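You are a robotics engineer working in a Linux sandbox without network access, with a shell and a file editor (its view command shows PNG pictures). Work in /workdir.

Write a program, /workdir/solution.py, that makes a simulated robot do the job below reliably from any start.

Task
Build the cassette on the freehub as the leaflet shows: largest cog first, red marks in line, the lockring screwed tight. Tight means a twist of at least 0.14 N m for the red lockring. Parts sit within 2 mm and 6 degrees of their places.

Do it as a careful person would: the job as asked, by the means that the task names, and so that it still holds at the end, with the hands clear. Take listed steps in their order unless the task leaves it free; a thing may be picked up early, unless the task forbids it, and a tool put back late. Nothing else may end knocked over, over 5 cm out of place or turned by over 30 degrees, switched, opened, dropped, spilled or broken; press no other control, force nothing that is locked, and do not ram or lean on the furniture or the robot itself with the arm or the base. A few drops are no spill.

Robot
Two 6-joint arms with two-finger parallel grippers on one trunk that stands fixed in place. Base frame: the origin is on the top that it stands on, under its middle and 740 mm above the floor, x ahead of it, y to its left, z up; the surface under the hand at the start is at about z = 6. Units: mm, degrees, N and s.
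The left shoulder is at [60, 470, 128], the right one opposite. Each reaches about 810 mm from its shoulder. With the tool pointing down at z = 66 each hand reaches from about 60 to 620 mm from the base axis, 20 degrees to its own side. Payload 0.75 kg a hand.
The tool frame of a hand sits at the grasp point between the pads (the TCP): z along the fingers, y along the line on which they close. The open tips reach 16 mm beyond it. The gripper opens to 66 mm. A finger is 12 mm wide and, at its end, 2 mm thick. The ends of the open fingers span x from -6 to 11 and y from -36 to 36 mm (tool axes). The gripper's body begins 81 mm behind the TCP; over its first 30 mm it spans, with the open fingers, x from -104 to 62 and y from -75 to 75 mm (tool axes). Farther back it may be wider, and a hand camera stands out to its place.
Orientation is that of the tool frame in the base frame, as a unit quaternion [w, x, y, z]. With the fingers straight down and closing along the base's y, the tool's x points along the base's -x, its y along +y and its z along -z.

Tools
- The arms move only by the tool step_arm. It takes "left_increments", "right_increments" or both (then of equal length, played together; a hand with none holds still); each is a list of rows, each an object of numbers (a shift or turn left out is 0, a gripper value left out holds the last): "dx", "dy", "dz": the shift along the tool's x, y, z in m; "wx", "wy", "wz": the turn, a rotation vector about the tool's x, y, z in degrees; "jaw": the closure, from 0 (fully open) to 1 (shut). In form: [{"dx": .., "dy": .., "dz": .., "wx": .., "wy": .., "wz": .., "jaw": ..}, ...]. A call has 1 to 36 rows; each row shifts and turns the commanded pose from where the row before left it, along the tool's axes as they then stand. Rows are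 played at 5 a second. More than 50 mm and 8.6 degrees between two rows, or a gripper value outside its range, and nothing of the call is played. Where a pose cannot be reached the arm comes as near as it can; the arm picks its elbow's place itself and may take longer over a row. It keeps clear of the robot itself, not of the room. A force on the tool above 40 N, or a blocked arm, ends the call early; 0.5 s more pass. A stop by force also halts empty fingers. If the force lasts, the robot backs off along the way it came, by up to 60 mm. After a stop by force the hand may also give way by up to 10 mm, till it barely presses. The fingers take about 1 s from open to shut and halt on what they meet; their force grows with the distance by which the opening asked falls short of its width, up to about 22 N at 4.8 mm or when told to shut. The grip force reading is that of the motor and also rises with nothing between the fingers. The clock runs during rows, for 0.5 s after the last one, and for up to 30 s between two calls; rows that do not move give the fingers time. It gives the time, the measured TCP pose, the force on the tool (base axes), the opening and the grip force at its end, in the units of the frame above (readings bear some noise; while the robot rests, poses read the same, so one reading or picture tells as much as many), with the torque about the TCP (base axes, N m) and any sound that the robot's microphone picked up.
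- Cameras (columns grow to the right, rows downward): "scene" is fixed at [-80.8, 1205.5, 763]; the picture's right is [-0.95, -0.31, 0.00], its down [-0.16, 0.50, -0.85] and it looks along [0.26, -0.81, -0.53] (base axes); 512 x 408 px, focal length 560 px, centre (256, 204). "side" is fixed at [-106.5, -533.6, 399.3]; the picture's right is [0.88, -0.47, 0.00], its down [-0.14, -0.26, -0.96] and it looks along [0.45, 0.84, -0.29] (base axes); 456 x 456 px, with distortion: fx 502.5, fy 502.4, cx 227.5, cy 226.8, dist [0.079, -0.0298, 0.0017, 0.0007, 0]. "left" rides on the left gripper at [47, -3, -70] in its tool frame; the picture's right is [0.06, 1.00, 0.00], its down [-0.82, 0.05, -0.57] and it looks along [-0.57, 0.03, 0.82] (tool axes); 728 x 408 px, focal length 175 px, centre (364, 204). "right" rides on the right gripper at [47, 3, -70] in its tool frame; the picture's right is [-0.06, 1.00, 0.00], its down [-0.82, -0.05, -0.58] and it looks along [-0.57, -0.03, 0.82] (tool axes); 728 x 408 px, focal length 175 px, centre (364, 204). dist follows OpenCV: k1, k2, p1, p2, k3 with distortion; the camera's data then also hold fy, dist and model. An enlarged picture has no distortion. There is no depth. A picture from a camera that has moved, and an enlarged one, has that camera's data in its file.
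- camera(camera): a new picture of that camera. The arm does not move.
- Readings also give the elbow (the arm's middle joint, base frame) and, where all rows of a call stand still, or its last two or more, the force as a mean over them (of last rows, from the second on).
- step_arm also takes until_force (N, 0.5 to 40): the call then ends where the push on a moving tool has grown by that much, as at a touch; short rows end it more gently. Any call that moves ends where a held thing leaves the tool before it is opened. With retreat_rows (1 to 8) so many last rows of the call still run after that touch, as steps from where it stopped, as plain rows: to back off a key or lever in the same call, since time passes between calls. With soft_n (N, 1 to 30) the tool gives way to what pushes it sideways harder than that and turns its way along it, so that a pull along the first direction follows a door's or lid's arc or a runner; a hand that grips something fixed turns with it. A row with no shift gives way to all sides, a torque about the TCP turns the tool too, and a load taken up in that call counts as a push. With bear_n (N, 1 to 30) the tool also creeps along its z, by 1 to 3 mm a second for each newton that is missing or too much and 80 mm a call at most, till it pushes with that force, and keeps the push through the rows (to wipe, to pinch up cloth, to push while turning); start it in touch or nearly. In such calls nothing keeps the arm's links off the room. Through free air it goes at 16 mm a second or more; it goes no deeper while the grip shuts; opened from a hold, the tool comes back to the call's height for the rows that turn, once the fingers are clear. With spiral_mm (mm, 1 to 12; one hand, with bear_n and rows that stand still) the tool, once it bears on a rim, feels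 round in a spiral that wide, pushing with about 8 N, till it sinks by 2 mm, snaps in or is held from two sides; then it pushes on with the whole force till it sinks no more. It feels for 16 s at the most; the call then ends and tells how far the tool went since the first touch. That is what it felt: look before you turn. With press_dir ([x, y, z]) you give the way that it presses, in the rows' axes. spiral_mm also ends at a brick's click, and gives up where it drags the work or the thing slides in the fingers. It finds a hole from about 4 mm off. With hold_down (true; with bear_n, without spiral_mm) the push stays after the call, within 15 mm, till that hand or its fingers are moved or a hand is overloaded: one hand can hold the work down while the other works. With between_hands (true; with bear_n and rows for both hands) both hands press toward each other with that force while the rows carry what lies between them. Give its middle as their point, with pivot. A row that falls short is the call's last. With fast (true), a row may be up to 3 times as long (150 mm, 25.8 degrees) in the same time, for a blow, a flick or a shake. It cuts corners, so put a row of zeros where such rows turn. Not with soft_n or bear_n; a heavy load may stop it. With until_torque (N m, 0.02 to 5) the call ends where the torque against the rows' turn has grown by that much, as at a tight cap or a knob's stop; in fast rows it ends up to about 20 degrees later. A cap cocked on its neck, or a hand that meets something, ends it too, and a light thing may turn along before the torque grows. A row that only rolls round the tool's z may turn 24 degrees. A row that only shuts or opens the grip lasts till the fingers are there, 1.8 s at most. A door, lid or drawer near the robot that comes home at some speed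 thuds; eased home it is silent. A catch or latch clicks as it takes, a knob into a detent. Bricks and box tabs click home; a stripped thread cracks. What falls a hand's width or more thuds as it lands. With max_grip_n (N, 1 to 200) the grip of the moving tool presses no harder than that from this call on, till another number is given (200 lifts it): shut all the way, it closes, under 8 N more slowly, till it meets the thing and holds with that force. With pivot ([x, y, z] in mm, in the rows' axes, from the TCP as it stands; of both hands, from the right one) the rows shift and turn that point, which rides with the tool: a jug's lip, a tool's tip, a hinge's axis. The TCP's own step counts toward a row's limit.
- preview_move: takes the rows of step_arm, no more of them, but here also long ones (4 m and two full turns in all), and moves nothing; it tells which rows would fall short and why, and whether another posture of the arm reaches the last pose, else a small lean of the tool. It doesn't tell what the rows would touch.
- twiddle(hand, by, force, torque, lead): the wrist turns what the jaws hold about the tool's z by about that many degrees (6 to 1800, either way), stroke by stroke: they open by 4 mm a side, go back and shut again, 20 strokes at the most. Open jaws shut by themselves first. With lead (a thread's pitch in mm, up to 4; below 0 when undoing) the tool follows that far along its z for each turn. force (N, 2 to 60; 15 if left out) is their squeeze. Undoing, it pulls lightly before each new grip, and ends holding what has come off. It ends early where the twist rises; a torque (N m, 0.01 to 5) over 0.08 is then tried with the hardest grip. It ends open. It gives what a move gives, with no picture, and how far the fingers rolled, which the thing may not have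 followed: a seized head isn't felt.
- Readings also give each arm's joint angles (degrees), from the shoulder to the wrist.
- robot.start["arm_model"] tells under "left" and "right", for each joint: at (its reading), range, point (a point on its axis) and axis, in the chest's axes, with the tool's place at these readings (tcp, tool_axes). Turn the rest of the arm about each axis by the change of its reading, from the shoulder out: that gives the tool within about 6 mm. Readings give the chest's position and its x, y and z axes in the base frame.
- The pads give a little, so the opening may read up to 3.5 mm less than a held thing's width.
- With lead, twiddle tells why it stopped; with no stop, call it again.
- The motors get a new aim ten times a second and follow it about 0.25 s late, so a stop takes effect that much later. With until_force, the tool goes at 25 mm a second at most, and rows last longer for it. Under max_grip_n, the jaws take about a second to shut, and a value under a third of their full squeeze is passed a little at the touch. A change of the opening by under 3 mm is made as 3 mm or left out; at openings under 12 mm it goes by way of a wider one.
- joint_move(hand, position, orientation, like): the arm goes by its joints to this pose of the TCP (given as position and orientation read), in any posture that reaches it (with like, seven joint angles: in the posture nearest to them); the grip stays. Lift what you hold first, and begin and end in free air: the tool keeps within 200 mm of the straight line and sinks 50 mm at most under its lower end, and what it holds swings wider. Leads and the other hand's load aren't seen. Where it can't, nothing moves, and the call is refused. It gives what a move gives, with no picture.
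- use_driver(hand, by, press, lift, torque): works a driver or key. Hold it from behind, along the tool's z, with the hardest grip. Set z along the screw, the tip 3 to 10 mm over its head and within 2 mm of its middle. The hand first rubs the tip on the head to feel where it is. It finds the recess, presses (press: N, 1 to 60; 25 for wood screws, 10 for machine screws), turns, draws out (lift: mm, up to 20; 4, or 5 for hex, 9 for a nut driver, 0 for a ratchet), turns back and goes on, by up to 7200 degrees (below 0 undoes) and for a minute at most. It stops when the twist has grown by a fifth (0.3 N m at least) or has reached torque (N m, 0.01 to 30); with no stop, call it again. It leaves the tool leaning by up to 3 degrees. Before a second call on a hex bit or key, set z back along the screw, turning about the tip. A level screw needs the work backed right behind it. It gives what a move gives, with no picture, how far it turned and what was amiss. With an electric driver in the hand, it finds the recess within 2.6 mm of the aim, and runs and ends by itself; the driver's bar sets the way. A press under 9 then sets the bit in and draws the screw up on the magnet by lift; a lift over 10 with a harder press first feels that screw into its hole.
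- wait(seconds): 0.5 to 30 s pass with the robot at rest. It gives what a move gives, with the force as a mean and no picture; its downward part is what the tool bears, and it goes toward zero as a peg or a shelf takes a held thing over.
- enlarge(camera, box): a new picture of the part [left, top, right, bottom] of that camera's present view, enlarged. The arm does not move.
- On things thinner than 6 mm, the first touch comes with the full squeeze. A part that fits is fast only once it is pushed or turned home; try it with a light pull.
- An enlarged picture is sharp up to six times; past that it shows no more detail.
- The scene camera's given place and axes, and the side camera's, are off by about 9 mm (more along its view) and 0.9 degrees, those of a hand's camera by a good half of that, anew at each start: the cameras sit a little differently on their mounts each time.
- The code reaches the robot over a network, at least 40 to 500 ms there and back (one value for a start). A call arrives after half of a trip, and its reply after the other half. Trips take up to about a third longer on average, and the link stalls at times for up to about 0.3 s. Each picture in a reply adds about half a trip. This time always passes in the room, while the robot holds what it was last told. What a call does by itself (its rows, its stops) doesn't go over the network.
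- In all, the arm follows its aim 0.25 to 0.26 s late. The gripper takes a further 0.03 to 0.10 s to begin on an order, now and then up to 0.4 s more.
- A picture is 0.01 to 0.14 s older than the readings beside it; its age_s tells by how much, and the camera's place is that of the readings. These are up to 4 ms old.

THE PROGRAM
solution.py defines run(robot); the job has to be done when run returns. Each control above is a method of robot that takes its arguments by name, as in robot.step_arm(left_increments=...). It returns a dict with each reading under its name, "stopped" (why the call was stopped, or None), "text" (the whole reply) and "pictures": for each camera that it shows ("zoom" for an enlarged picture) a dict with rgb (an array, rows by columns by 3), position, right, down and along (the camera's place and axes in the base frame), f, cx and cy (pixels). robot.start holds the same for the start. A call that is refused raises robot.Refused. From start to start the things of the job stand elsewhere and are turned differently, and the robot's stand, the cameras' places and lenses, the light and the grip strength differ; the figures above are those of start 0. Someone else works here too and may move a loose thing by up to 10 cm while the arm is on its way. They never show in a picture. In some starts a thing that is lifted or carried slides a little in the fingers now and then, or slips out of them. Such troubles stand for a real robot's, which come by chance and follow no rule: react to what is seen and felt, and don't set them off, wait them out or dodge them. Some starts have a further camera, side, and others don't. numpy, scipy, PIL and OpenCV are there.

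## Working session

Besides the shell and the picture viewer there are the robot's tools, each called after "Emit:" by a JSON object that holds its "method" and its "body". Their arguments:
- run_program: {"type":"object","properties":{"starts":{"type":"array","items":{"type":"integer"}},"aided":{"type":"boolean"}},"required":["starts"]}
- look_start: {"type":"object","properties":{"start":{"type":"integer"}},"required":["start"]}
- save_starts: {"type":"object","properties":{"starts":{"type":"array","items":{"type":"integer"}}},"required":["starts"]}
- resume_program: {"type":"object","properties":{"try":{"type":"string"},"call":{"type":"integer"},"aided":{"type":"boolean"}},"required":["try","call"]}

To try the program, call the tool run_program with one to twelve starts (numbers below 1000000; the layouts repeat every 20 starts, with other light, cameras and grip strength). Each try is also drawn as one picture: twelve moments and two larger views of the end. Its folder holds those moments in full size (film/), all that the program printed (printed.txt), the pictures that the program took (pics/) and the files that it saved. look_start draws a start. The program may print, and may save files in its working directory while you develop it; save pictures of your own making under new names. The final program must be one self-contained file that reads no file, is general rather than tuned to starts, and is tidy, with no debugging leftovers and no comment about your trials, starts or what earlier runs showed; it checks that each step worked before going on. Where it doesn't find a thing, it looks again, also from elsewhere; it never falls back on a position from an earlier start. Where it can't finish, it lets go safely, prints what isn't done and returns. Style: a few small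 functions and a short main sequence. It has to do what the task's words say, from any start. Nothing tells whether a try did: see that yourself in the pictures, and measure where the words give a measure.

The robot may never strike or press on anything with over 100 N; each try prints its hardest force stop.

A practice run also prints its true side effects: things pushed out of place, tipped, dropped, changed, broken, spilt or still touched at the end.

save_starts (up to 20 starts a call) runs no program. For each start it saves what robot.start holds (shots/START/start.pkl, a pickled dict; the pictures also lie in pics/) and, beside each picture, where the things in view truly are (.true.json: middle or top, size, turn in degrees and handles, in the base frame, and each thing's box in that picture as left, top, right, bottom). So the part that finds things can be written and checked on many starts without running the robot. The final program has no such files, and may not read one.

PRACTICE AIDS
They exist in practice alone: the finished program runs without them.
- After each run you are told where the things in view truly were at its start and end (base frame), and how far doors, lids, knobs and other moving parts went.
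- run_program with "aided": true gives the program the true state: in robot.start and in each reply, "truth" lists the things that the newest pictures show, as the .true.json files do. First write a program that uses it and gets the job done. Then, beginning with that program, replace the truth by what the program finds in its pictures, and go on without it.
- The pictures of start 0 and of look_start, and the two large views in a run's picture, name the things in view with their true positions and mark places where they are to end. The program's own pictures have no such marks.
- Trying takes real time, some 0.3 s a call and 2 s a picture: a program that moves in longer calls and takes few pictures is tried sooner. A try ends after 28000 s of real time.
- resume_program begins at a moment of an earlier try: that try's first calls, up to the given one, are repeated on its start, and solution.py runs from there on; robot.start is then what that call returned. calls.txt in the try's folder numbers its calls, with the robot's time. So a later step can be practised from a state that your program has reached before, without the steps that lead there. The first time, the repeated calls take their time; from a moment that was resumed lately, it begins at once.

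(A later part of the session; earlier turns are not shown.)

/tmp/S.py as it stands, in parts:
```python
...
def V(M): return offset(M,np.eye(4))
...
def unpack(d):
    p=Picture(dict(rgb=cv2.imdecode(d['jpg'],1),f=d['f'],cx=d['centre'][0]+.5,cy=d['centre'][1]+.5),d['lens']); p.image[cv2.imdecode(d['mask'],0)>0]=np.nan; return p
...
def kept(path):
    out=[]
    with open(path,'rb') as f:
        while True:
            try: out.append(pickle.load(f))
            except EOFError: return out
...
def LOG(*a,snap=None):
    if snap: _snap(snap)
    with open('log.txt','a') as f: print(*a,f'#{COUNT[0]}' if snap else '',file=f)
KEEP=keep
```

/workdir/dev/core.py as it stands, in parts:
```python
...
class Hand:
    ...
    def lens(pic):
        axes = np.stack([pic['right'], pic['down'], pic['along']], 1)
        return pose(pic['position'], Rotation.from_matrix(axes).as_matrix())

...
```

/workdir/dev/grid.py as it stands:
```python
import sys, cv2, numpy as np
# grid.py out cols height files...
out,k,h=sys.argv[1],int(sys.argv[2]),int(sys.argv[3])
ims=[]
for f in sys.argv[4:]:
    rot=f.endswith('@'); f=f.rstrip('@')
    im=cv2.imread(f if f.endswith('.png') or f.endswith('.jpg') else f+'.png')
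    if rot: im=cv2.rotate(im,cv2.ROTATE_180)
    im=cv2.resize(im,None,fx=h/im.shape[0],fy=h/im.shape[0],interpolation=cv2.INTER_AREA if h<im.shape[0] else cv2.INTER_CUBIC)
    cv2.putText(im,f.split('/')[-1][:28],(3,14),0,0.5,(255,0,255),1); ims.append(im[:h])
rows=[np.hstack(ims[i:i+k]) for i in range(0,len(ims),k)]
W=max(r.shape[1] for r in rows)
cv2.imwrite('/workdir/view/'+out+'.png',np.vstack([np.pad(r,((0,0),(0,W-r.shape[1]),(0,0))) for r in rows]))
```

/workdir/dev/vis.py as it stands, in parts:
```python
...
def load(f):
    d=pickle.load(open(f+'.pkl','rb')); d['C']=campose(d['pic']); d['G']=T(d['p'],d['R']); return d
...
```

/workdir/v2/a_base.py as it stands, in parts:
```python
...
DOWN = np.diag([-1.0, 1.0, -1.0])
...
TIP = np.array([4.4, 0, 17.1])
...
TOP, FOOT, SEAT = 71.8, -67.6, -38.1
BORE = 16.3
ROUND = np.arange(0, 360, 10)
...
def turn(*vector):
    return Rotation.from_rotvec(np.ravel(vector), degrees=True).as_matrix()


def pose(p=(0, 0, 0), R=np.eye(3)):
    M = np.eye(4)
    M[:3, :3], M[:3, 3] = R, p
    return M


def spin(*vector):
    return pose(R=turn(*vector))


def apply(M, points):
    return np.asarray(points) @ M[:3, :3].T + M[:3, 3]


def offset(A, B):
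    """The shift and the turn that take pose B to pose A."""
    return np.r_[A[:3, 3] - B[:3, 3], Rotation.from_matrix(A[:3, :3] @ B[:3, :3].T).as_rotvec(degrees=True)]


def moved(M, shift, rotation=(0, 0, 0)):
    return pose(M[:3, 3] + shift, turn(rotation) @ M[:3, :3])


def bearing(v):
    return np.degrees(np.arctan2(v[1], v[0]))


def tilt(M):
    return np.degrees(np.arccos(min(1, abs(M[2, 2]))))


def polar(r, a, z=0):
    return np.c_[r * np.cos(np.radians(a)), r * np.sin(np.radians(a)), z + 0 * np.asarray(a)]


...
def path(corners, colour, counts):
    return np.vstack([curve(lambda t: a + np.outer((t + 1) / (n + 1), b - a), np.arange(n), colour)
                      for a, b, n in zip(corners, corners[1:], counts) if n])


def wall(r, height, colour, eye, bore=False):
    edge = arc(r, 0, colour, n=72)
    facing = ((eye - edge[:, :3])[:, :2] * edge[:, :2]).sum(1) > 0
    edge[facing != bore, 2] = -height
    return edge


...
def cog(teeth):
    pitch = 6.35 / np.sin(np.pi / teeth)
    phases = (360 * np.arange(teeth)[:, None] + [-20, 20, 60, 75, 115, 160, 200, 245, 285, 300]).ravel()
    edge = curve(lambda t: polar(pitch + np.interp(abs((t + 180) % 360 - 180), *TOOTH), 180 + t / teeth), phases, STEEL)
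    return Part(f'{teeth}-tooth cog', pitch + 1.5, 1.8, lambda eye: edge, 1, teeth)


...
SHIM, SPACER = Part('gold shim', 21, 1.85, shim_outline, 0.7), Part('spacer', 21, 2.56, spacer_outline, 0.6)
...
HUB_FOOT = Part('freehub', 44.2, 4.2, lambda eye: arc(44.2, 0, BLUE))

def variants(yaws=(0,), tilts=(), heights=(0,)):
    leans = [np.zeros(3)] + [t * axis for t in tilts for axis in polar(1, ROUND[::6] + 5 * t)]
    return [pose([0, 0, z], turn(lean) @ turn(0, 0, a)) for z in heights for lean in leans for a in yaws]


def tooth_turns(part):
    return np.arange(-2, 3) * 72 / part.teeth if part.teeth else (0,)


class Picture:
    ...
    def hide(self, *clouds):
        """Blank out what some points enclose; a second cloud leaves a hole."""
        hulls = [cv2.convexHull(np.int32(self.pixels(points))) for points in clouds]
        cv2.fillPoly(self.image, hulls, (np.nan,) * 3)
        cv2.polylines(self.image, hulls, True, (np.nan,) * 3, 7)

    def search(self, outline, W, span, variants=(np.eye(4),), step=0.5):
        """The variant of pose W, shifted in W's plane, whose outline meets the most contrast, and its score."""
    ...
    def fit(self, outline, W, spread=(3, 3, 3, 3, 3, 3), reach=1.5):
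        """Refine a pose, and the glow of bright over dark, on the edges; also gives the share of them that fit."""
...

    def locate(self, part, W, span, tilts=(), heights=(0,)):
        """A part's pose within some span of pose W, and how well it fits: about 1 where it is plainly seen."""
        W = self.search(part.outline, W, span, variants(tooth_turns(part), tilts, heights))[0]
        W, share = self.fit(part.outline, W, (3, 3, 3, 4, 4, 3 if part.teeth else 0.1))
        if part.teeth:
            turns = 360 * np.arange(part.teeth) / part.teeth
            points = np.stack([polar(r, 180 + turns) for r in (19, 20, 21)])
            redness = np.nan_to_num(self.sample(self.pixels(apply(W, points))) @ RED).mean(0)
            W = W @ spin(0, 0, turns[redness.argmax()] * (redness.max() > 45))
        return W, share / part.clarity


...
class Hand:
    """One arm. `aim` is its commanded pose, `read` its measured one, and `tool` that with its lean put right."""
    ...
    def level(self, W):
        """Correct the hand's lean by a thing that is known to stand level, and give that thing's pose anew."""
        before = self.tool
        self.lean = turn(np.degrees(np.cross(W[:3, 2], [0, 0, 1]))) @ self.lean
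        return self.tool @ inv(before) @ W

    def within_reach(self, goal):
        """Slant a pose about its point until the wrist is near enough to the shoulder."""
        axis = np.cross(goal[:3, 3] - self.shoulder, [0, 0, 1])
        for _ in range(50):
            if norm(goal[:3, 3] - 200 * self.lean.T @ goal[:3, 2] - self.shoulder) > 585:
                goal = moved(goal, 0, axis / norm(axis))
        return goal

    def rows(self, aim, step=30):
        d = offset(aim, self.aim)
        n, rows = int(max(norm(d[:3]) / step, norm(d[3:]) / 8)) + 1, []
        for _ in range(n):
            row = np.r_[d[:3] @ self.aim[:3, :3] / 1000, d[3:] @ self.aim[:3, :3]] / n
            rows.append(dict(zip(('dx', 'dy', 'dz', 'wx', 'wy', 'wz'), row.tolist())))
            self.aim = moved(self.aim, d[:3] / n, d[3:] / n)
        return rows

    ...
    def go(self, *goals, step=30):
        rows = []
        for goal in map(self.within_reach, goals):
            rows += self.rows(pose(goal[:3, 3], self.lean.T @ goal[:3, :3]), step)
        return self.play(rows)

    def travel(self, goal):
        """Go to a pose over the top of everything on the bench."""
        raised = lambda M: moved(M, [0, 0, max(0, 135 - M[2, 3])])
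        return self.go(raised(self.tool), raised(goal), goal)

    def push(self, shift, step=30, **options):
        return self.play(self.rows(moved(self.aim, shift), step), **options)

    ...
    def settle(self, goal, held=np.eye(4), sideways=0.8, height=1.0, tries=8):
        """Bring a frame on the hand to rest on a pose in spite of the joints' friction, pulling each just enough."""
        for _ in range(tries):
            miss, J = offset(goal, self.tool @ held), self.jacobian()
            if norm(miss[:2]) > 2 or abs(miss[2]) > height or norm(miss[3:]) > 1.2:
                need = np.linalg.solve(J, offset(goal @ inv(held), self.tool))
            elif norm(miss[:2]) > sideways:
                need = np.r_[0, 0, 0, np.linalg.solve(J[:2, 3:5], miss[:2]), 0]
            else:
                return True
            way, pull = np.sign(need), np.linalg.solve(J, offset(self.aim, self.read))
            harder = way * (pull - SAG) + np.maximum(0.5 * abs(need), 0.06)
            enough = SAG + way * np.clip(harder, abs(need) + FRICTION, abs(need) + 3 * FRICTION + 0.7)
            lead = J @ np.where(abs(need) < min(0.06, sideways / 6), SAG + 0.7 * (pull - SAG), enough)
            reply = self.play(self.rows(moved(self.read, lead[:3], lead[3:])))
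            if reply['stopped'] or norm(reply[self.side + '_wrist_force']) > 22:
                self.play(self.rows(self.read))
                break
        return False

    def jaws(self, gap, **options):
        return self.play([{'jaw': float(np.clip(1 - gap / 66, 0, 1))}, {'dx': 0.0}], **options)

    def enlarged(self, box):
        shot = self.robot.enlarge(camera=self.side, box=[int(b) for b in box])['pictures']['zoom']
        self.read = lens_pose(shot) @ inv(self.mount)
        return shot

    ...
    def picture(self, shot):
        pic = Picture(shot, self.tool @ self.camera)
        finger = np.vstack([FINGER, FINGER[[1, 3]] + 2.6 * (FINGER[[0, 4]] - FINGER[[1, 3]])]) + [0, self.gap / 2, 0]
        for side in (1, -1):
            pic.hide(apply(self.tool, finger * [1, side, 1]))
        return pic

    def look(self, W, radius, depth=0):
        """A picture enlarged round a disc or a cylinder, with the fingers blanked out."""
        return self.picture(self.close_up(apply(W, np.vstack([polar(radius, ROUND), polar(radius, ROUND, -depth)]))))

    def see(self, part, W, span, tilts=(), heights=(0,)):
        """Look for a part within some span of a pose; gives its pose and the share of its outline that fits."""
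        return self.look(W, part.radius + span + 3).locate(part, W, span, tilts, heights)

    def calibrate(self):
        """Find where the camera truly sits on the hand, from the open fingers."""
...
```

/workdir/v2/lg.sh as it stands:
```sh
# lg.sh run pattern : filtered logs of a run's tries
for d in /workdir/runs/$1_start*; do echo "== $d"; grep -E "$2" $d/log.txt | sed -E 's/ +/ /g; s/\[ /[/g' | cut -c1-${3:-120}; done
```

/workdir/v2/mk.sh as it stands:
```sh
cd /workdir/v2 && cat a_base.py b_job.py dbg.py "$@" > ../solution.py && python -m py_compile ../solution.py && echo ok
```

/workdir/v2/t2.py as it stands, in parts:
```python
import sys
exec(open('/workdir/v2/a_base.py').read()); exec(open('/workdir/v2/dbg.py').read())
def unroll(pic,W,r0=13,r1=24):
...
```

```bash
cd /workdir; sh v2/lg.sh 022 "tooth cog [0-9] |free |down|lifted|STOP|RELEASE|HUNG|SEAT|no grip|press" 150
```

```text
== /workdir/runs/022_start0
19-tooth cog 0 11.5 6 
 free [0.34 -1.81 0.62 8.44 -1.68 2.82] 0.99 #5
 down False [-2.1 2.19 -2.1 0.51 0.64 -0.04] over flat 3.55330318522444 [-1.7, -0.9, 10.5] 
 STOP left stopped in row 6 (left hand): the held thing left the tool; the commanded pose is now the measured one [250.8, 381.4, 58.1] 
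 lifted [2.64 -23.47 1.29 8.42 -0.49 12.72] 0.11 0.0 #6
 no grip 0.0 
 SEAT 19-tooth cog [-0.08 0.06 -0.44 0.11 -0.02 -0.11] 0.07 #7
 HUNG [23.89 -3.04 -31.79 5.68 10.65 8.05] 0.1 #8
18-tooth cog 0 73.3 42 
 free [1.48 -3.1 1.62 7.73 1.78 0.85] 0.95 #12
 down False [-0.32 0.51 -1.83 0.13 0.16 0.18] over flat 3.652189097608453 [-5.5, 4.6, 9.3] 
 lifted [0.51 -26.5 1.2 0.82 3.21 -20.18] 0.82 21.6 #13
 RELEASE 18-tooth cog [-0. -0.02 0.37 -0.3 0.52 -0.32] up 1.5 tool [-1.09 -2.74 23. ] 
 SEAT 18-tooth cog [-0.05 0.05 -0.08 -0.02 -0.21 -0.43] 1.0 #18
17-tooth cog 0 207.2 121 
 free [0.76 -1.55 1.26 7.92 0.68 1.25] 0.99 #21
 down False [-1.01 1.55 -1.76 0.1 0.27 0.33] over flat 3.1847870552325546 [0.9, -3.0, 19.9] 
 lifted [-3.13 -22.44 1.58 8.76 5.47 1.52] 0.1 0.0 #22
 no grip 0.0 
 SEAT 17-tooth cog [0.07 -0.15 0.04 -0.13 0.35 -8.27] 0.09 #23
 HUNG [16.88 -0.39 -22.65 -5.49 9. 8.5 ] 0.14 #24
16-tooth cog 0 272.6 158 
 free [0.62 -1.62 0.92 7.94 0.48 2.18] 0.99 #28
 down False [-0.22 0.52 -1.58 0.11 -0. 0.25] over flat 2.90205980917219 [1.2, -0.6, 15.4] 
 lifted [4.38 -21.61 1.03 -5.13 4.37 9.33] 0.09 15.4 #29
 no grip 15.4 
 SEAT 16-tooth cog [-0.03 0.07 0.44 0.01 -0.11 9.12] 0.06 #30
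 HUNG [8.97 -0.23 -15.77 -6.16 10.76 8.04] 0.13 #31
14-tooth cog 0 342.6 198 
 down False [-0.42 0.29 -0.11 0.15 0.07 -0.02] 
 lifted [0.37 -0.02 4.05 0.05 -0.26 0.09] 0.8 58.2 #35
 RELEASE 14-tooth cog [0.17 0.11 0.16 0.33 0.04 0.4 ] up 1.5 tool [-0.07 -0.03 3.08] 
 SEAT 14-tooth cog [-0.07 0.09 -0.35 -0.11 -0.1 -0.5 ] 0.54 #38
13-tooth cog 0 414.8 250 
 down True [-0.15 0.4 -0.44 -0.09 -0.13 -0. ] 
 lifted [0.28 0.01 3.48 -0.09 -0.42 0.16] 0.67 54.3 #41
 RELEASE 13-tooth cog [-0.28 0.03 0.92 0.08 -0.22 0.02] up 1.5 tool [-0.02 0.29 2.71] 
 SEAT 13-tooth cog [0.04 -0.09 -0.17 -0.21 0.04 -0.69] 0.49 #44
 HUNG [27.55 2.29 -32.23 1.43 4.91 0.61] 0.15 #45
== /workdir/runs/022_start1
19-tooth cog 0 12.2 6 
 free [-0.84 -1.55 6.39 16.93 -1.31 1.13] 0.23 #5
 down True [-0.16 0.47 -0.23 0.38 0.28 -0.07] over flat 10.586704525939226 [-4.9, 5.3, -0.6] 
 no grip 0.7 
 SEAT 19-tooth cog [-0.06 0.01 -0.17 0.01 -0.03 -3.77] 0.02 #6
 HUNG [27.41 -2.52 -34.23 5.94 11.25 8.11] 0.09 #7
18-tooth cog 0 77.2 42 
 free [0.3 -2.68 0.26 7.76 3.91 1.43] 0.97 #11
 down False [-0.99 3.34 -5.75 0.22 0.08 0.17] over flat 7.053123916862191 [-16.8, 14.8, -1.8] 
 no grip 0.0 
 SEAT 18-tooth cog [-0.04 0.02 0.16 -0.02 0.02 -3.66] 0.03 #12
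 HUNG [27.09 0.66 -35.34 -1.15 5.21 -7.82] 0.09 #13
17-tooth cog 0 178.9 87 
 free [-0.52 -0.92 -0.01 8.94 1.76 2.2 ] 0.99 #17
 down False [-1.57 1.76 -2.51 0.46 0.53 0.37] over flat 3.0569120443816864 [1.8, -2.1, 18.7] 
 lifted [1.35 -21.6 -0.16 6.4 7.52 40.99] 0.15 0.4 #18
 no grip 0.4 
 SEAT 17-tooth cog [0. -0.1 -0.44 -0.12 0.09 -5.23] 0.03 #19
 HUNG [18.65 4.49 -28.69 -8.01 9.4 -4.16] 0.11 #20
16-tooth cog 0 255.4 123 
 free [-0.87 -1.06 0.51 7.74 0.89 1.21] 1.0 #24
 down False [-1.11 0.9 -2.68 0.36 -0. -0.22] over flat 2.9691511956078998 [-8.9, 4.6, 7.5] 
 lifted [1.32 -24.22 -2.3 16.87 -0.5 29.19] 0.85 16.6 #25
 RELEASE 16-tooth cog [0.14 0.23 -0.33 0.54 0.05 0.03] up 4.1 tool [-18.01 -1.49 -28.69] 
 SEAT 16-tooth cog [0.03 -0.07 -0.02 0.02 -0. 0.96] 0.03 #34
 HUNG [-0.64 -0. -1.28 -1.96 -12.25 -0.31] 0.89 #35
 press 2 [-1. -0.89 -0.06] [-4.7, 6.0, -0.1] 
 press -3 [-0.77 1.7 -1.83] [1.1, -0.5, 5.0] 
 SEAT 16-tooth cog [0.07 0.01 -0.01 0.04 -0.25 0.47] 1.0 #37
14-tooth cog 0 429.8 229 
 down True [-0.18 -0.54 0.64 -0.23 0.27 -0.08] 
 lifted [-0.79 0.11 5.25 -0.22 0.29 0.01] 0.81 58.1 #40
 RELEASE 14-tooth cog [0.16 0.2 -0.02 -0.03 -0.08 0.17] up 1.5 tool [-0.01 -0.69 1.25] 
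 SEAT 14-tooth cog [0.07 -0.02 0.17 0.13 0.25 0.57] 0.48 #51
 HUNG [27.6 -3.17 -32.72 -5.39 9.8 9.66] 0.11 #52
13-tooth cog 0 528.3 302 
 down False [0.05 1.62 -0.41 0.48 -0.11 -0.08] 
 lifted [-0.59 0.1 3.83 0.77 -0.04 -0.33] 0.74 54.0 #56
 RELEASE 13-tooth cog [0.18 0.21 0.2 -0.16 -0. 0.03] up 1.5 tool [-1.09 -0.16 1.39] 
 SEAT 13-tooth cog [0.04 -0.07 0.42 -0.07 -0.04 5.27] 0.03 #59
 HUNG [26.76 4.81 -31.35 13.58 -2.82 10.36] 0.15 #60
== /workdir/runs/022_start2
19-tooth cog 0 15.3 6 
 free [-3.17 -1.2 -0.58 8.51 -0.89 1.02] 0.99 #5
 down False [-0.54 1.89 -2.31 0.84 -0.02 0.27] over flat 3.22612961779188 [-1.2, 1.6, 0.5] 
 STOP left stopped in row 4 (left hand): the held thing left the tool; the commanded pose is now the measured one [253.4, 369.4, 53.7] 
 lifted [-2.07 -22.13 -0.5 6.68 6.44 16.21] 0.16 0.3 #6
 no grip 0.3 
 SEAT 19-tooth cog [0.02 -0.23 -0.56 0. -0.13 -3.72] 0.06 #7
 HUNG [22.97 4.77 -29.26 -6.55 10.62 -3.3 ] 0.09 #8
18-tooth cog 0 105.5 49 
 free [-1.87 -2.31 -0.71 8.45 -1.2 2.66] 0.99 #12
 down False [-0.4 1.11 -2.28 -0.02 0.31 -0.08] over flat 2.658283850036252 [-12.5, 9.5, 3.2] 
 lifted [-0.4 -26.43 1.38 0.37 -0.2 20.53] 0.92 21.8 #13
 RELEASE 18-tooth cog [0.41 -0.17 -0.29 -0.11 -0.06 -0.17] up 1.5 tool [-0.58 -0.31 -20.89] 
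 SEAT 18-tooth cog [0.03 0.04 0.4 -0.05 0.01 7.44] 0.04 #24
 HUNG [0.27 -1.13 -0.26 -7.24 8.48 2.67] 0.37 #25
17-tooth cog 0 354.7 179 
 free [-1.81 -1.84 -0.01 8.5 1.14 4.23] 1.0 #29
 down False [-0.79 1.14 -2.44 0.05 0.28 0.53] over flat 3.0064919204871394 [-3.5, -2.6, 20.2] 
 lifted [-0.06 -25.59 -0.06 6.08 -0.41 22.91] 0.84 19.4 #30
 RELEASE 17-tooth cog [0.17 0.08 0.11 0.62 -0.12 0.69] up 2.5 tool [-5.65 -0.8 -22.2 ] 
 SEAT 17-tooth cog [-0.02 -0.04 1.35 0.12 -0.01 -0.19] 0.71 #35
16-tooth cog 0 496.1 247 
 free [-0.94 -3.28 -0.27 13.59 6.32 8.75] 0.91 #38
 down False [-0.66 2.04 -1.74 0.11 0.31 0.42] over flat 4.511130273955828 [7.2, -3.4, 11.9] 
 lifted [0.33 -24.85 0.93 6.08 -8.8 2.09] 0.82 17.0 #39
 RELEASE 16-tooth cog [-0.25 0.3 -0.33 0.05 -0.25 0.18] up 3.5 tool [-7.95 7.37 -1.39] 
 SEAT 16-tooth cog [0.13 0.22 1.44 0.16 0.1 0.25] 0.57 #50
14-tooth cog 0 716.0 373 
 down True [0.16 0.19 -0.69 0.1 0.2 -0.25] 
 lifted [-0.28 0.04 4.25 0.42 0.49 -0. ] 0.77 58.1 #53
 STOP left stopped in row 9 (left hand): the held thing left the tool; the commanded pose is now the measured one [379.1, 333.3, 131.2] 
 SEAT 14-tooth cog [0.02 -0.05 0.3 0.08 0.05 9.87] 0.06 #54
 HUNG [-4.5 3.36 0.69 -5.88 3.65 -0.08] 0.14 #55
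13-tooth cog 0 755.5 392 
 down True [-0.26 0.21 0.21 0.08 0.18 0.16] 
 lifted [-0.8 0.02 4.86 1.05 -0.03 0.32] 0.81 54.1 #59
 RELEASE 13-tooth cog [-0.25 0.11 -0.1 -0.27 -0.66 0.43] up 1.5 tool [-0.94 -0.23 0.1 ] 
 SEAT 13-tooth cog [0.02 -0.01 0.06 0. 0.01 -10.87] 0.01 #66
 HUNG [-0.58 0.05 -1.09 -4.23 -10.81 -0. ] 0.78 #67
 press 2 [0.02 1.37 -1.37] [-0.3, 0.6, 2.7] 
 press -3 [-0.37 0.53 -0.26] [-0.5, 1.7, 3.1] 
 SEAT 13-tooth cog [0.13 -0.02 0.95 0.07 0.02 -0.61] 0.39 #69
 HUNG [22.54 6.27 -29.23 11.88 0.8 -5.85] 0.13 #70
```

```bash
cd /workdir
cat v2/a_base.py v2/b_job.py v2/dbg.py > /tmp/S.py; python - <<'E'
import sys; sys.path.insert(0,'/tmp')
from S import *
ks=kept('/workdir/runs/015_start3/kept.pkl')
print([(k['tag'],unpack(k['pic']).lens[:3,3].round()) for k in ks])
for i,k in enumerate(ks): cv2.imwrite(f'/tmp/p{i}.jpg',unpack(k['pic']).raw[...,::-1])
E
python dev/grid.py out 2 408 /tmp/p0.jpg /tmp/p1.jpg /tmp/p2.jpg /tmp/p3.jpg
```

```text
[('left', array([175., 194., 330.])), ('left', array([282., 116., 332.])), ('right', array([280., -62., 333.]))][ WARN:0@0.038] global loadsave.cpp:275 findDecoder imread_('/tmp/p3.jpg'): can't open/read file: check file path/integrity
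Traceback (most recent call last):
  File "/workdir/dev/grid.py", line 9, in <module>
    im=cv2.resize(im,None,fx=h/im.shape[0],fy=h/im.shape[0],interpolation=cv2.INTER_AREA if h<im.shape[0] else cv2.INTER_CUBIC)
                               ^^^^^^^^
AttributeError: 'NoneType' object has no attribute 'shape'
```

View /workdir/view/out.png

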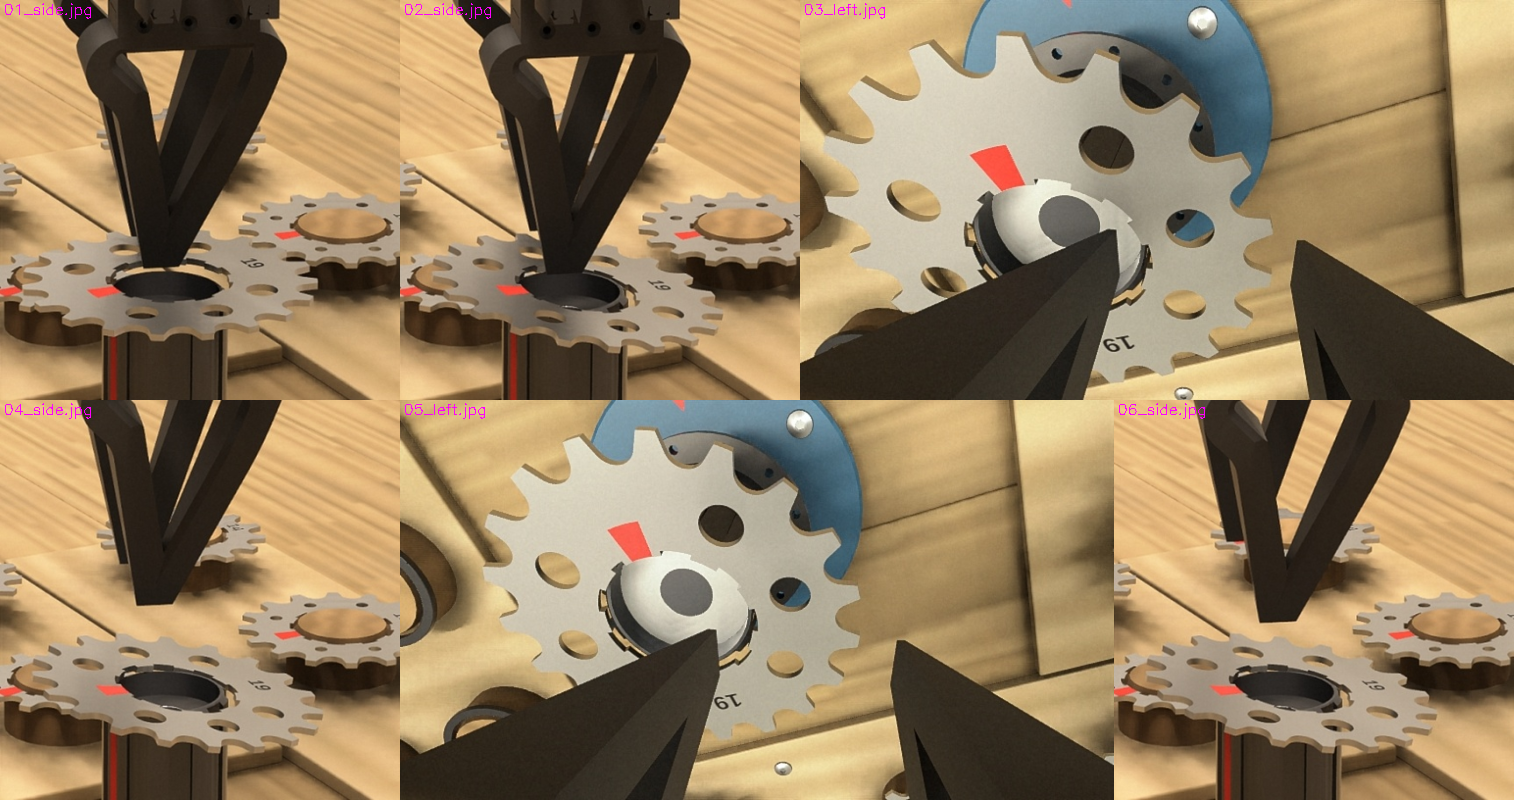

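```bash
cd /workdir; python dev/grid.py out 2 408 /tmp/p1.jpg /tmp/p2.jpg
```

```text
(no output)
```

View /workdir/view/out.png

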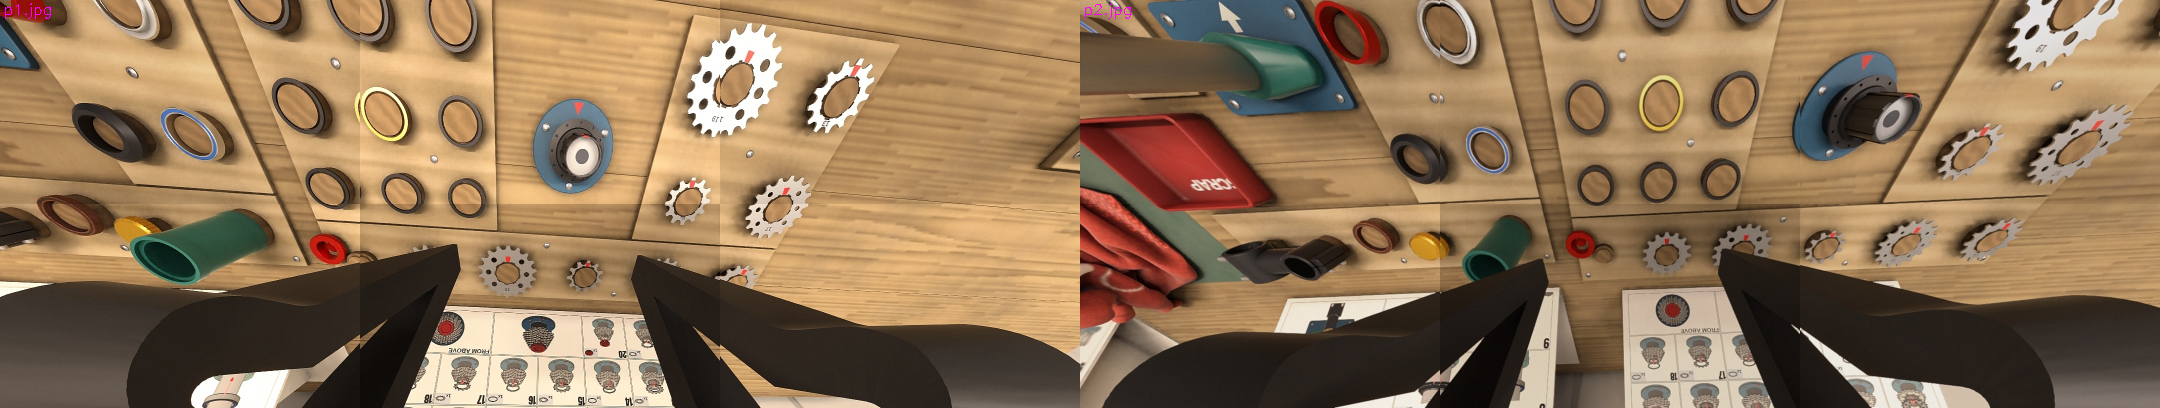

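```bash
cd /workdir; cp v2/b_job.py v2/b_job_old.py; python - <<'E'
p='/workdir/v2/a_base.py'; s=open(p).read()
old=s[s.index("    def within_reach(self, goal):"):s.index("    def rows(self, aim")]
new='''    def within_reach(self, goal, axis=None):
        """Slant a pose about its point until the wrist is near enough to the shoulder."""
        axis = np.cross(goal[:3, 3] - self.shoulder, [0, 0, 1]) if axis is None else axis
        for _ in range(50):
            if norm(goal[:3, 3] - 200 * self.lean.T @ goal[:3, 2] - self.shoulder) > 585:
                goal = moved(goal, 0, axis / norm(axis))
        return goal

'''
s=s.replace(old,new)
s=s.replace("norm(reply[self.side + '_wrist_force']) > 22","reply[self.side + '_wrist_force'][2] > 20")
s=s.replace('''def variants(yaws=(0,), tilts=(), heights=(0,)):
    leans = [np.zeros(3)] + [t * axis for t in tilts for axis in polar(1, ROUND[::6] + 5 * t)]
''','''def variants(yaws=(0,), tilts=(), heights=(0,)):
    leans = [np.zeros(3)] + [t * axis for k, t in enumerate(tilts, 1) for axis in polar(1, np.arange(0, 360, 60 / k))]
''')
s=s.replace('''    def locate(self, part, W, span, tilts=(), heights=(0,)):
        """A part's pose within some span of pose W, and how well it fits: about 1 where it is plainly seen."""
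        W = self.search(part.outline, W, span, variants(tooth_turns(part), tilts, heights))[0]
        W, share = self.fit(part.outline, W, (3, 3, 3, 4, 4, 3 if part.teeth else 0.1))
''','''    def locate(self, part, W, span, tilts=(), heights=(0,), step=0.5):
        """A part's pose within some span of pose W, and how well it fits: about 1 where it is plainly seen."""
        W = self.search(part.outline, W, span, variants(tooth_turns(part), tilts, heights), step)[0]
        W, share = self.fit(part.outline, W, (3, 3, 6 * step, 4, 4, 3 if part.teeth else 0.1), 3 * step)
''')
s=s.replace('''    def see(self, part, W, span, tilts=(), heights=(0,)):
        """Look for a part within some span of a pose; gives its pose and the share of its outline that fits."""
        return self.look(W, part.radius + span + 3).locate(part, W, span, tilts, heights)
''','''    def see(self, part, W, span, tilts=(), heights=(0,)):
        """Look for a part within some span of a pose; gives its pose and the share of its outline that fits."""
        return self.look(W, part.radius + span + 3).locate(part, W, span, tilts, heights, 0.5 if span < 10 else 0.8)
''')
open(p,'w').write(s)
E
cat > v2/b_job.py <<'E'


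TIPS = pose(TIP, DOWN)
VANTAGES = [(x, y) for x in (200, 330, 450) for y in (0, 200, 400)]
ANY_TILT, ANY_HEIGHT = (8, 16, 24), (3, 12, 21)
WIDEST = 33


class Bench:
    """The freehub, the parts that wait on their pegs, and all pegs."""

    def __init__(self):
        self.hub, self.stock, self.pegs = None, [], []

    def views(self, hand, near, vantages=VANTAGES):
        """Overhead pictures, the nearest to a pose first, with the waiting parts blanked out."""
        for spot in sorted(vantages, key=lambda spot: norm(spot - near[:2, 3])):
            hand.travel(pose([*spot, 200], DOWN))
            pic = hand.picture(hand.enlarged([182, 0, 546, 204]))
            for part, W in self.stock:
                pic.hide(apply(W, polar(part.radius - 2, ROUND)))
            yield pic, pose([*(pic.lens[:2, 3] + 80 * pic.lens[:2, 2]), 0])

    def take_stock(self, hand, parts):
        missing = list(parts)
        for pic, under in self.views(hand, self.hub):
            for part in list(missing):
                W, share = pic.locate(part, under, 200, (), (22,), 1)
                if share > 0.85:
                    LOG(' stock', part.name, V(W), round(share, 2))
                    missing.remove(part)
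                    self.stock.append((part, W))
                    self.pegs.append(W)
                    pic.hide(apply(W, polar(part.radius + 3, ROUND)))
            if not missing:
                return

    def draw(self, part):
        """Strike a part off the stock, and give its pose."""
        for i, (kind, W) in enumerate(self.stock):
            if kind == part:
                del self.stock[i]
                return pose(W[:3, 3])

    def clearance(self, point):
        """How far a point is from the nearest thing that is known to stand higher."""
        things = [(W, 19, 23) for W in self.pegs] + [(W, part.radius, 23) for part, W in self.stock]
        things += [(self.hub, 44, 5), (self.hub, 40, 65)]
        return min([norm(point[:2] - W[:2, 3]) - radius for W, radius, top in things if top > point[2]] + [99])


def see_hub(hand, hub, span=6, guesses=(np.eye(4),)):
    """Look at the freehub from in front with an empty hand; gives the picture, the freehub's pose and its fit."""
    hand.travel(hub @ pose([-35, 0, 30]) @ inv(TIPS))
    pic = hand.look(hub, 46 + span, -FOOT)
    found, share = pic.fit(hub_outline, pic.search(hub_outline, hub, span, guesses)[0], (4, 4, 4, 3, 3, 3), 3)
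    if share > 0.5:
        hub = hand.level(found)
        pic.lens = hand.tool @ hand.camera
    return pic, hub, share


def find_hub(hand, bench):
    for pic, under in bench.views(hand, hand.tool):
        W, share = pic.locate(HUB_FOOT, under, 200, (), (TOP + FOOT,), 1)
        if share > 0.6:
            hub = see_hub(hand, pose([*W[:2, 3], TOP]), 30, variants(range(-20, 21, 10), (3,), (-6, 0, 6)))[1]
            pic, hub, share = see_hub(hand, hub)
            LOG('hub', V(hub), round(share, 2), snap='hub')
            if share > 0.6:
                return hub


def close_look(hand, part, W):
    """Look at a part that is thought to lie near a pose."""
    hand.travel(pose(W[:3, 3] + [0, 0, 45]) @ inv(TIPS))
    pic = hand.look(W, part.radius + 25)
    found, share = pic.locate(part, W, 22, (), (-5, 0, 5), 0.8)
    if share < 0.85:
        found, share = pic.locate(part, pose(W[:3, 3]), 22, ANY_TILT, (-6, 0, 6), 0.8)
    LOG('  found', V(found), round(share, 2), snap='found')
    return found if share > 0.6 else None


def find(hand, bench, part, near):
    """Look for a part where it was last known, and then all over the bench."""
    W = close_look(hand, part, near) if near[2, 3] < TOP + 10 else None
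    if W is None:
        for pic, under in bench.views(hand, near):
            guess, share = pic.locate(part, under, 170, ANY_TILT, ANY_HEIGHT, 1.2)
            KEEP('scan', pic, part=part.name, under=under)
            LOG('  scan', V(guess), round(share, 2), snap='scan')
            W = close_look(hand, part, guess) if share > 0.5 else None
            if W is not None:
                break
    return W


def pry(hand, part, W):
    """Tip a cog up on its peg with one slanted finger, so that a finger finds room in its bore."""
    face = TIPS @ pose([0, 33, 10])
    beside = lambda up: W @ pose([0, part.radius, -part.height], turn(-20, 0, 0)) @ pose([0, 4, up])
    hand.go(beside(35) @ inv(face))
    hand.settle(beside(18), face, 1.5, 2, 4)
    W = hand.see(part, W, 9, (), (-4, 0, 4))[0]
    hand.settle(beside(7), face, 1.2, 2, 4)
    hand.settle(beside(0), face, 0.8)
    flat = W = hand.see(part, W, 3)[0]
    LOG('  under', offset(beside(0), hand.tool @ face))
    hand.jaws(48, max_grip_n=3)
    for rise in [3] + [1.5] * 12:
        hand.push([0, 0, rise], step=1.5)
        seen, share = hand.see(part, W, 5, (5,))
        W = seen if share > 0.7 else W
        if tilt(inv(flat) @ W) > 8:
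            break
    LOG('  pried', V(inv(flat) @ W), hand.gap)
    hand.jaws(66)
    hand.push([0, 0, 25])
    return W


def choose_grip(hand, bench, part, W, caprice):
    """The frame of the fingertips in a part's own: across its rim or, if it is too wide, astride its wall."""
    middle = (BORE + part.radius - 1.4) / 2 * (part.radius > WIDEST)
    options = []
    for way in range(-100, 101, 20):
        for side in (1, -1):
            G = W @ spin(0, 0, way) @ pose([0, side * middle, 0])
            heading, slope = bearing(G[:3, 0]), np.degrees(np.arcsin(G[2, 1]))
            upright = pose(G[:3, 3] + [0, 0, 30], turn(0, 0, heading) @ turn(slope - np.clip(slope, -12, 12), 0, 0))
            tips = moved(hand.within_reach(upright @ inv(TIPS), -upright[:3, 1]) @ TIPS, 0)
            tips[:3, 3] = G[:3, 3]
            fingers = apply(G, np.outer([1, -1], [0, part.radius - middle + 6, 0]) - [0, 0, part.height])
            cost = (abs(heading) + abs(way) * bool(part.teeth)) / 4 + 2 * tilt(tips) - 10 * (G[2, 3] - W[2, 3])
            cost += abs(slope) * (not middle) + sum(6 * max(0, 8 - bench.clearance(p)) for p in fingers * (W[2, 3] < 18))
            options.append((cost + 999 * (abs(heading) > 105) + caprice * np.random.rand(), inv(W) @ tips))
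    return min(options, key=lambda option: option[0])[1]


def take(hand, bench, part, W, depth, caprice):
    """Pick a part up; gives its pose in the hand, or None."""
    wide = part.radius > WIDEST
    if wide and tilt(W) < 5 and 16 < W[2, 3] < 40:
        W = pry(hand, part, W)
    grip = choose_grip(hand, bench, part, W, caprice)
    over = lambda up, aside=0: moved(W @ grip, np.r_[-aside * (W @ grip)[:2, 0], up])
    hand.go(over(28) @ inv(TIPS))
    hand.jaws(part.radius - BORE + 10 if wide else 2 * part.radius + 12)
    for up, span, tilts, heights in ((14, 9, (5, 10), (-4, 0, 4)), (5, 3, (), (0,))):
        hand.settle(over(up), TIPS, 1.2, 1.5, 4)
        seen, share = hand.see(part, W, span, tilts, heights)
        LOG('  near', V(seen), round(share, 2), 'grip', V(W @ grip)[3:], snap='near' if up == 5 or share < 0.6 else None)
        if share < 0.5:
            return None
        W = seen if part.teeth else seen @ spin(0, 0, bearing(W[:3, 0]) - bearing(seen[:3, 0]))
    depth = 3.6 if wide else depth
    if W[2, 3] < 16:
        depth = min(depth, over(0)[2, 3] - apply(W, polar(part.radius, ROUND, -part.height))[:, 2].min() + 1)
    if not wide and part.radius > 29:
        hand.settle(over(5, 16), TIPS, 1.5, 2, 3)
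        hand.settle(over(-depth, 16), TIPS, 1, 1, 4)
    ok = hand.settle(over(-depth), TIPS, 1, 0.6, 6)
    LOG('  down', ok, round(depth, 1), offset(over(-depth), hand.tool @ TIPS)[:3], hand.reply[hand.side + '_wrist_force'])
    hand.jaws(0, max_grip_n=200)
    held = inv(hand.tool) @ W
    if hand.gap > 10:
        hand.push([0, 0, 30], step=5)
        W, share = hand.see(part, hand.tool @ held, 5, (5, 10))
        LOG('  lifted', V(inv(hand.tool @ TIPS) @ W), round(share, 2), hand.gap, snap='lifted')
        if hand.gap > 10 and share > 0.55:
            return inv(hand.tool) @ W
    LOG('  no grip', hand.gap)
    let_go(hand)


def let_go(hand):
    hand.jaws(hand.gap + 10)
    hand.push([0, 0, 25])
    hand.jaws(66)


def centre(hand, hub, part, held):
    """Carry a part to the freehub and centre it just over it; False if it has left the hand."""
    if not part.teeth:
        held = held @ spin(0, 0, bearing(hub[:3, 0]) - bearing((hand.tool @ held)[:3, 0]))
    over = lambda up: hub @ pose([0, 0, part.height + up])
    if hand.travel(over(25) @ inv(held))['stopped']:
        return False
    hand.settle(over(12), held, 1, 2, 4)
    for k in range(10):
        pic = hand.look(hub, 50, -FOOT)
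        W, share = pic.locate(part, hand.tool @ held, 5, (5, 10), (-3, 0) if k == 0 else (0,))
        held = inv(hand.tool) @ W
        KEEP('over', pic, part=part.name, W=W, hub=hub, k=k)
        LOG('   held', V(inv(TIPS) @ held), round(share, 2), snap='held' if k == 0 else None)
        if hand.gap < 10 or share < 0.4:
            return False
        pic.hide(apply(W, polar(part.radius + 0.5, ROUND)), apply(W, polar(BORE, ROUND, -1)))
        guess = pic.search(hub_outline, hub, 8, variants(heights=(-3, 0, 3)))[0] if k == 0 else hub
        hub, seen = pic.fit(hub_outline, guess, (2, 2, 2, 1, 1, 0.5))
        tips = apply(inv(held), TIP + np.outer([1, -1], [0, hand.gap / 2, 0]))
        up = 1.3 + max([0] + [-z - part.height for x, y, z in tips if np.hypot(x, y) < 17])
        miss = offset(W, over(up))
        LOG('   hub', V(hub), round(seen, 2), 'miss', miss, CALLS[0], snap='hubtop' if k == 1 else None)
        if norm(miss[:2]) < 0.3 and abs(miss[2]) < 1 and norm(miss[3:]) < 2:
            break
        hand.settle(over(up), held, 0.2, 0.7, 20)
    LOG('  RELEASE', part.name, miss, 'up', round(up, 1), 'tool', V(hand.tool @ TIPS)[3:], k)
    return True


def inspect(hand, bench, part, top):
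    """Look at the freehub. Gives whether the part is seated, and else the pose in which it hangs on it, if it does."""
    pic, bench.hub, share = see_hub(hand, bench.hub)
    hub = bench.hub
    KEEP('seat', pic, part=part.name, hub=hub, top=top)
    LOG('  hub', V(hub), round(share, 2))
    whole, seat = pic.image.copy(), hub @ pose([0, 0, top])
    pic.hide(apply(hub, np.vstack([polar(17.3, ROUND), polar(17.3, ROUND, top)])))
    W = pic.search(part.outline, seat, 0, variants(tooth_turns(part)))[0]
    W, share = pic.fit(part.outline, W, (0.4, 0.4, 1.5, 1, 1, 3 if part.teeth else 0.1), 1)
    LOG('  SEAT', part.name, V(inv(seat) @ W), round(share, 2), snap='seat')
    if share > 0.3 * part.clarity and abs(W[2, 3] - seat[2, 3]) < 1.5 and tilt(W) < 2:
        return True, None
    pic.image = whole
    W, share = pic.locate(part, hub, 5, (6, 12), np.arange(1, top, -3), 0.7)
    LOG('  HUNG', V(inv(hub) @ W), round(share, 2), snap='hung')
    return False, W if share > 0.5 else None


def press(hand, hub, part, W, top):
    """Level a part that hangs askew with two fingertips, drawing it toward its high side and turning it into line."""
    uphill = np.r_[W[2, :2] @ W[:2, :2].T, 0] if tilt(W) > 2 else np.array([0, 1, 0])
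    twist = np.clip(1.3 * bearing((inv(W) @ hub)[:3, 0]), -20, 20) * bool(part.teeth)
    middle = apply(inv(W), apply(hub, [0, 0, min(0, W[2, 3] - hub[2, 3])]))
    over = lambda z, aside, turned=0: pose(apply(W, middle) + aside * uphill / norm(uphill) + [0, 0, z],
                                           turn(0, 0, bearing(uphill) % 180 - 90 + turned))
    hand.jaws(38)
    hand.go(over(28, 0) @ inv(TIPS))
    hand.settle(over(14, 0), TIPS, 1.5, 2, 4)
    seen, share = hand.see(part, W, 6)
    W = moved(W, seen[:3, 3] - W[:3, 3]) if share > 0.5 else W
    lowest = max(-3, hub[2, 3] + top - apply(W, middle)[2])
    for z, aside, turned in ((7, -1, 0), (2, 1.5, 0), (lowest, 2, twist)):
        hand.settle(over(z, aside, turned), TIPS, 1, 1, 3)
        LOG('  press', round(z, 1), offset(over(z, aside, turned), hand.tool @ TIPS)[:3], hand.reply['left_wrist_force'])
    hand.go(over(28, 0) @ inv(TIPS))
    hand.jaws(66)


def fit_part(hand, bench, part, top):
    """Get one part onto its seat, whose top lies at this height over the freehub's."""
    near, hung = bench.draw(part), None
    near = hand.tool if near is None else near
    for attempt in range(10):
        LOG(part.name, attempt, hand.reply['time'], CALLS[0])
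        W = find(hand, bench, part, near) if hung is None else hung
        if W is None:
            return False
        held, near = take(hand, bench, part, W, np.clip(2 * part.height - top, 3, 8), 12 * attempt), W
        if held is None and hung is None:
            continue
        if held is not None:
            centre(hand, bench.hub, part, held)
            near = hand.tool
            let_go(hand)
        for presses in range(4):
            seated, hung = inspect(hand, bench, part, top)
            if seated:
                return True
            if hung is None or presses == 3 or norm(hung[:2, 3] - bench.hub[:2, 3]) > 3.5:
                break
            press(hand, bench.hub, part, hung, top)
    return False


def run(robot):
    left, right, bench = Hand(robot, 'left'), Hand(robot, 'right'), Bench()
    left.calibrate()
    right.calibrate()
    right.travel(pose([300, -330, 260], DOWN))
    bench.hub = find_hub(left, bench)
    parts = [SHIM] + [part for teeth in range(19, 10, -1) for part in (cog(teeth), SPACER)][:-1]
    bench.take_stock(left, parts)
    top = SEAT
    for part in parts:
        top += part.height
        if not fit_part(left, bench, part, top):
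            LOG('FAILED', part.name)
            return
    LOG('DONE', left.reply['time'], CALLS[0])
E
sed -i 's/tips = moved(hand.within_reach(upright @ inv(TIPS), -upright\[:3, 1\]) @ TIPS, 0)/tips = hand.within_reach(upright @ inv(TIPS), -upright[:3, 1]) @ TIPS/' v2/b_job.py
sh v2/mk.sh; cat v2/a_base.py v2/b_job.py v2/dbg.py > /tmp/S.py; cat > dev/c2.py <<'E'
import sys; sys.path.insert(0,'/tmp')
from S import *
import pickle
class R: start=pickle.load(open('/workdir/shots/0/start.pkl','rb'))
h=Hand(R,'left'); b=Bench(); b.hub=pose([310,215,72])
for part,W in ((cog(19),pose([245,355,22],turn(9,-1.5,-5))),(cog(15),pose([455,-5,22],turn(0,0,3))),(SPACER,pose([365,-90,22])),(SPACER,pose([225,100,22])),(cog(17),pose([352,163,7],turn(-9,-9,28))),(cog(12),pose([315,282,7],turn(10,0,120)))):
    t=time.time(); g=choose_grip(h,b,part,W,0); print(part.name,V(g),'world',V(W@g),round(time.time()-t,2))
k=kept('/workdir/runs/015_start3/kept.pkl')[1]; pic=unpack(k['pic']); under=pose([*(pic.lens[:2,3]+80*pic.lens[:2,2]),0])
t=time.time(); W,s=pic.locate(cog(12),under,170,ANY_TILT,ANY_HEIGHT,1.2); print(V(W),s,time.time()-t)
t=time.time(); W,s=pic.locate(cog(12),under,200,(),(22,),1); print(V(W),s,time.time()-t)
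E
python dev/c2.py
```

```text
ok
19-tooth cog [ 0.   27.49  0.   -9.05  1.1  -0.09] world [247.33 382.05  26.33  -0.    -0.    -5.1 ] 0.01
15-tooth cog [  0.    -0.     0.    -3.32 -18.81 -19.82] world [455.    -5.    22.    -2.82 -18.86 -16.84] 0.02
spacer [  0.     0.     0.    -8.03 -22.05 -39.45] world [365.   -90.    22.    -8.03 -22.05 -39.45] 0.02
spacer [0. 0. 0. 0. 0. 0.] world [225. 100.  22.   0.   0.   0.] 0.01
17-tooth cog [  0.   -25.48   0.    10.84   6.42   0.61] world [363.56 140.8   11.77  -0.    -0.    28.73] 0.01
12-tooth cog [ -0.     0.    -0.    -5.34   6.36 -20.26] world [315.   282.     7.    -0.     0.    99.95] 0.01
[448.97 177.18  20.22  11.89   8.47  -9.59] 0.2916666666666667 19.825716495513916
[347.95 285.61  13.45  -3.44  -0.48   5.78] 0.9916666666666667 0.3136405944824219
```

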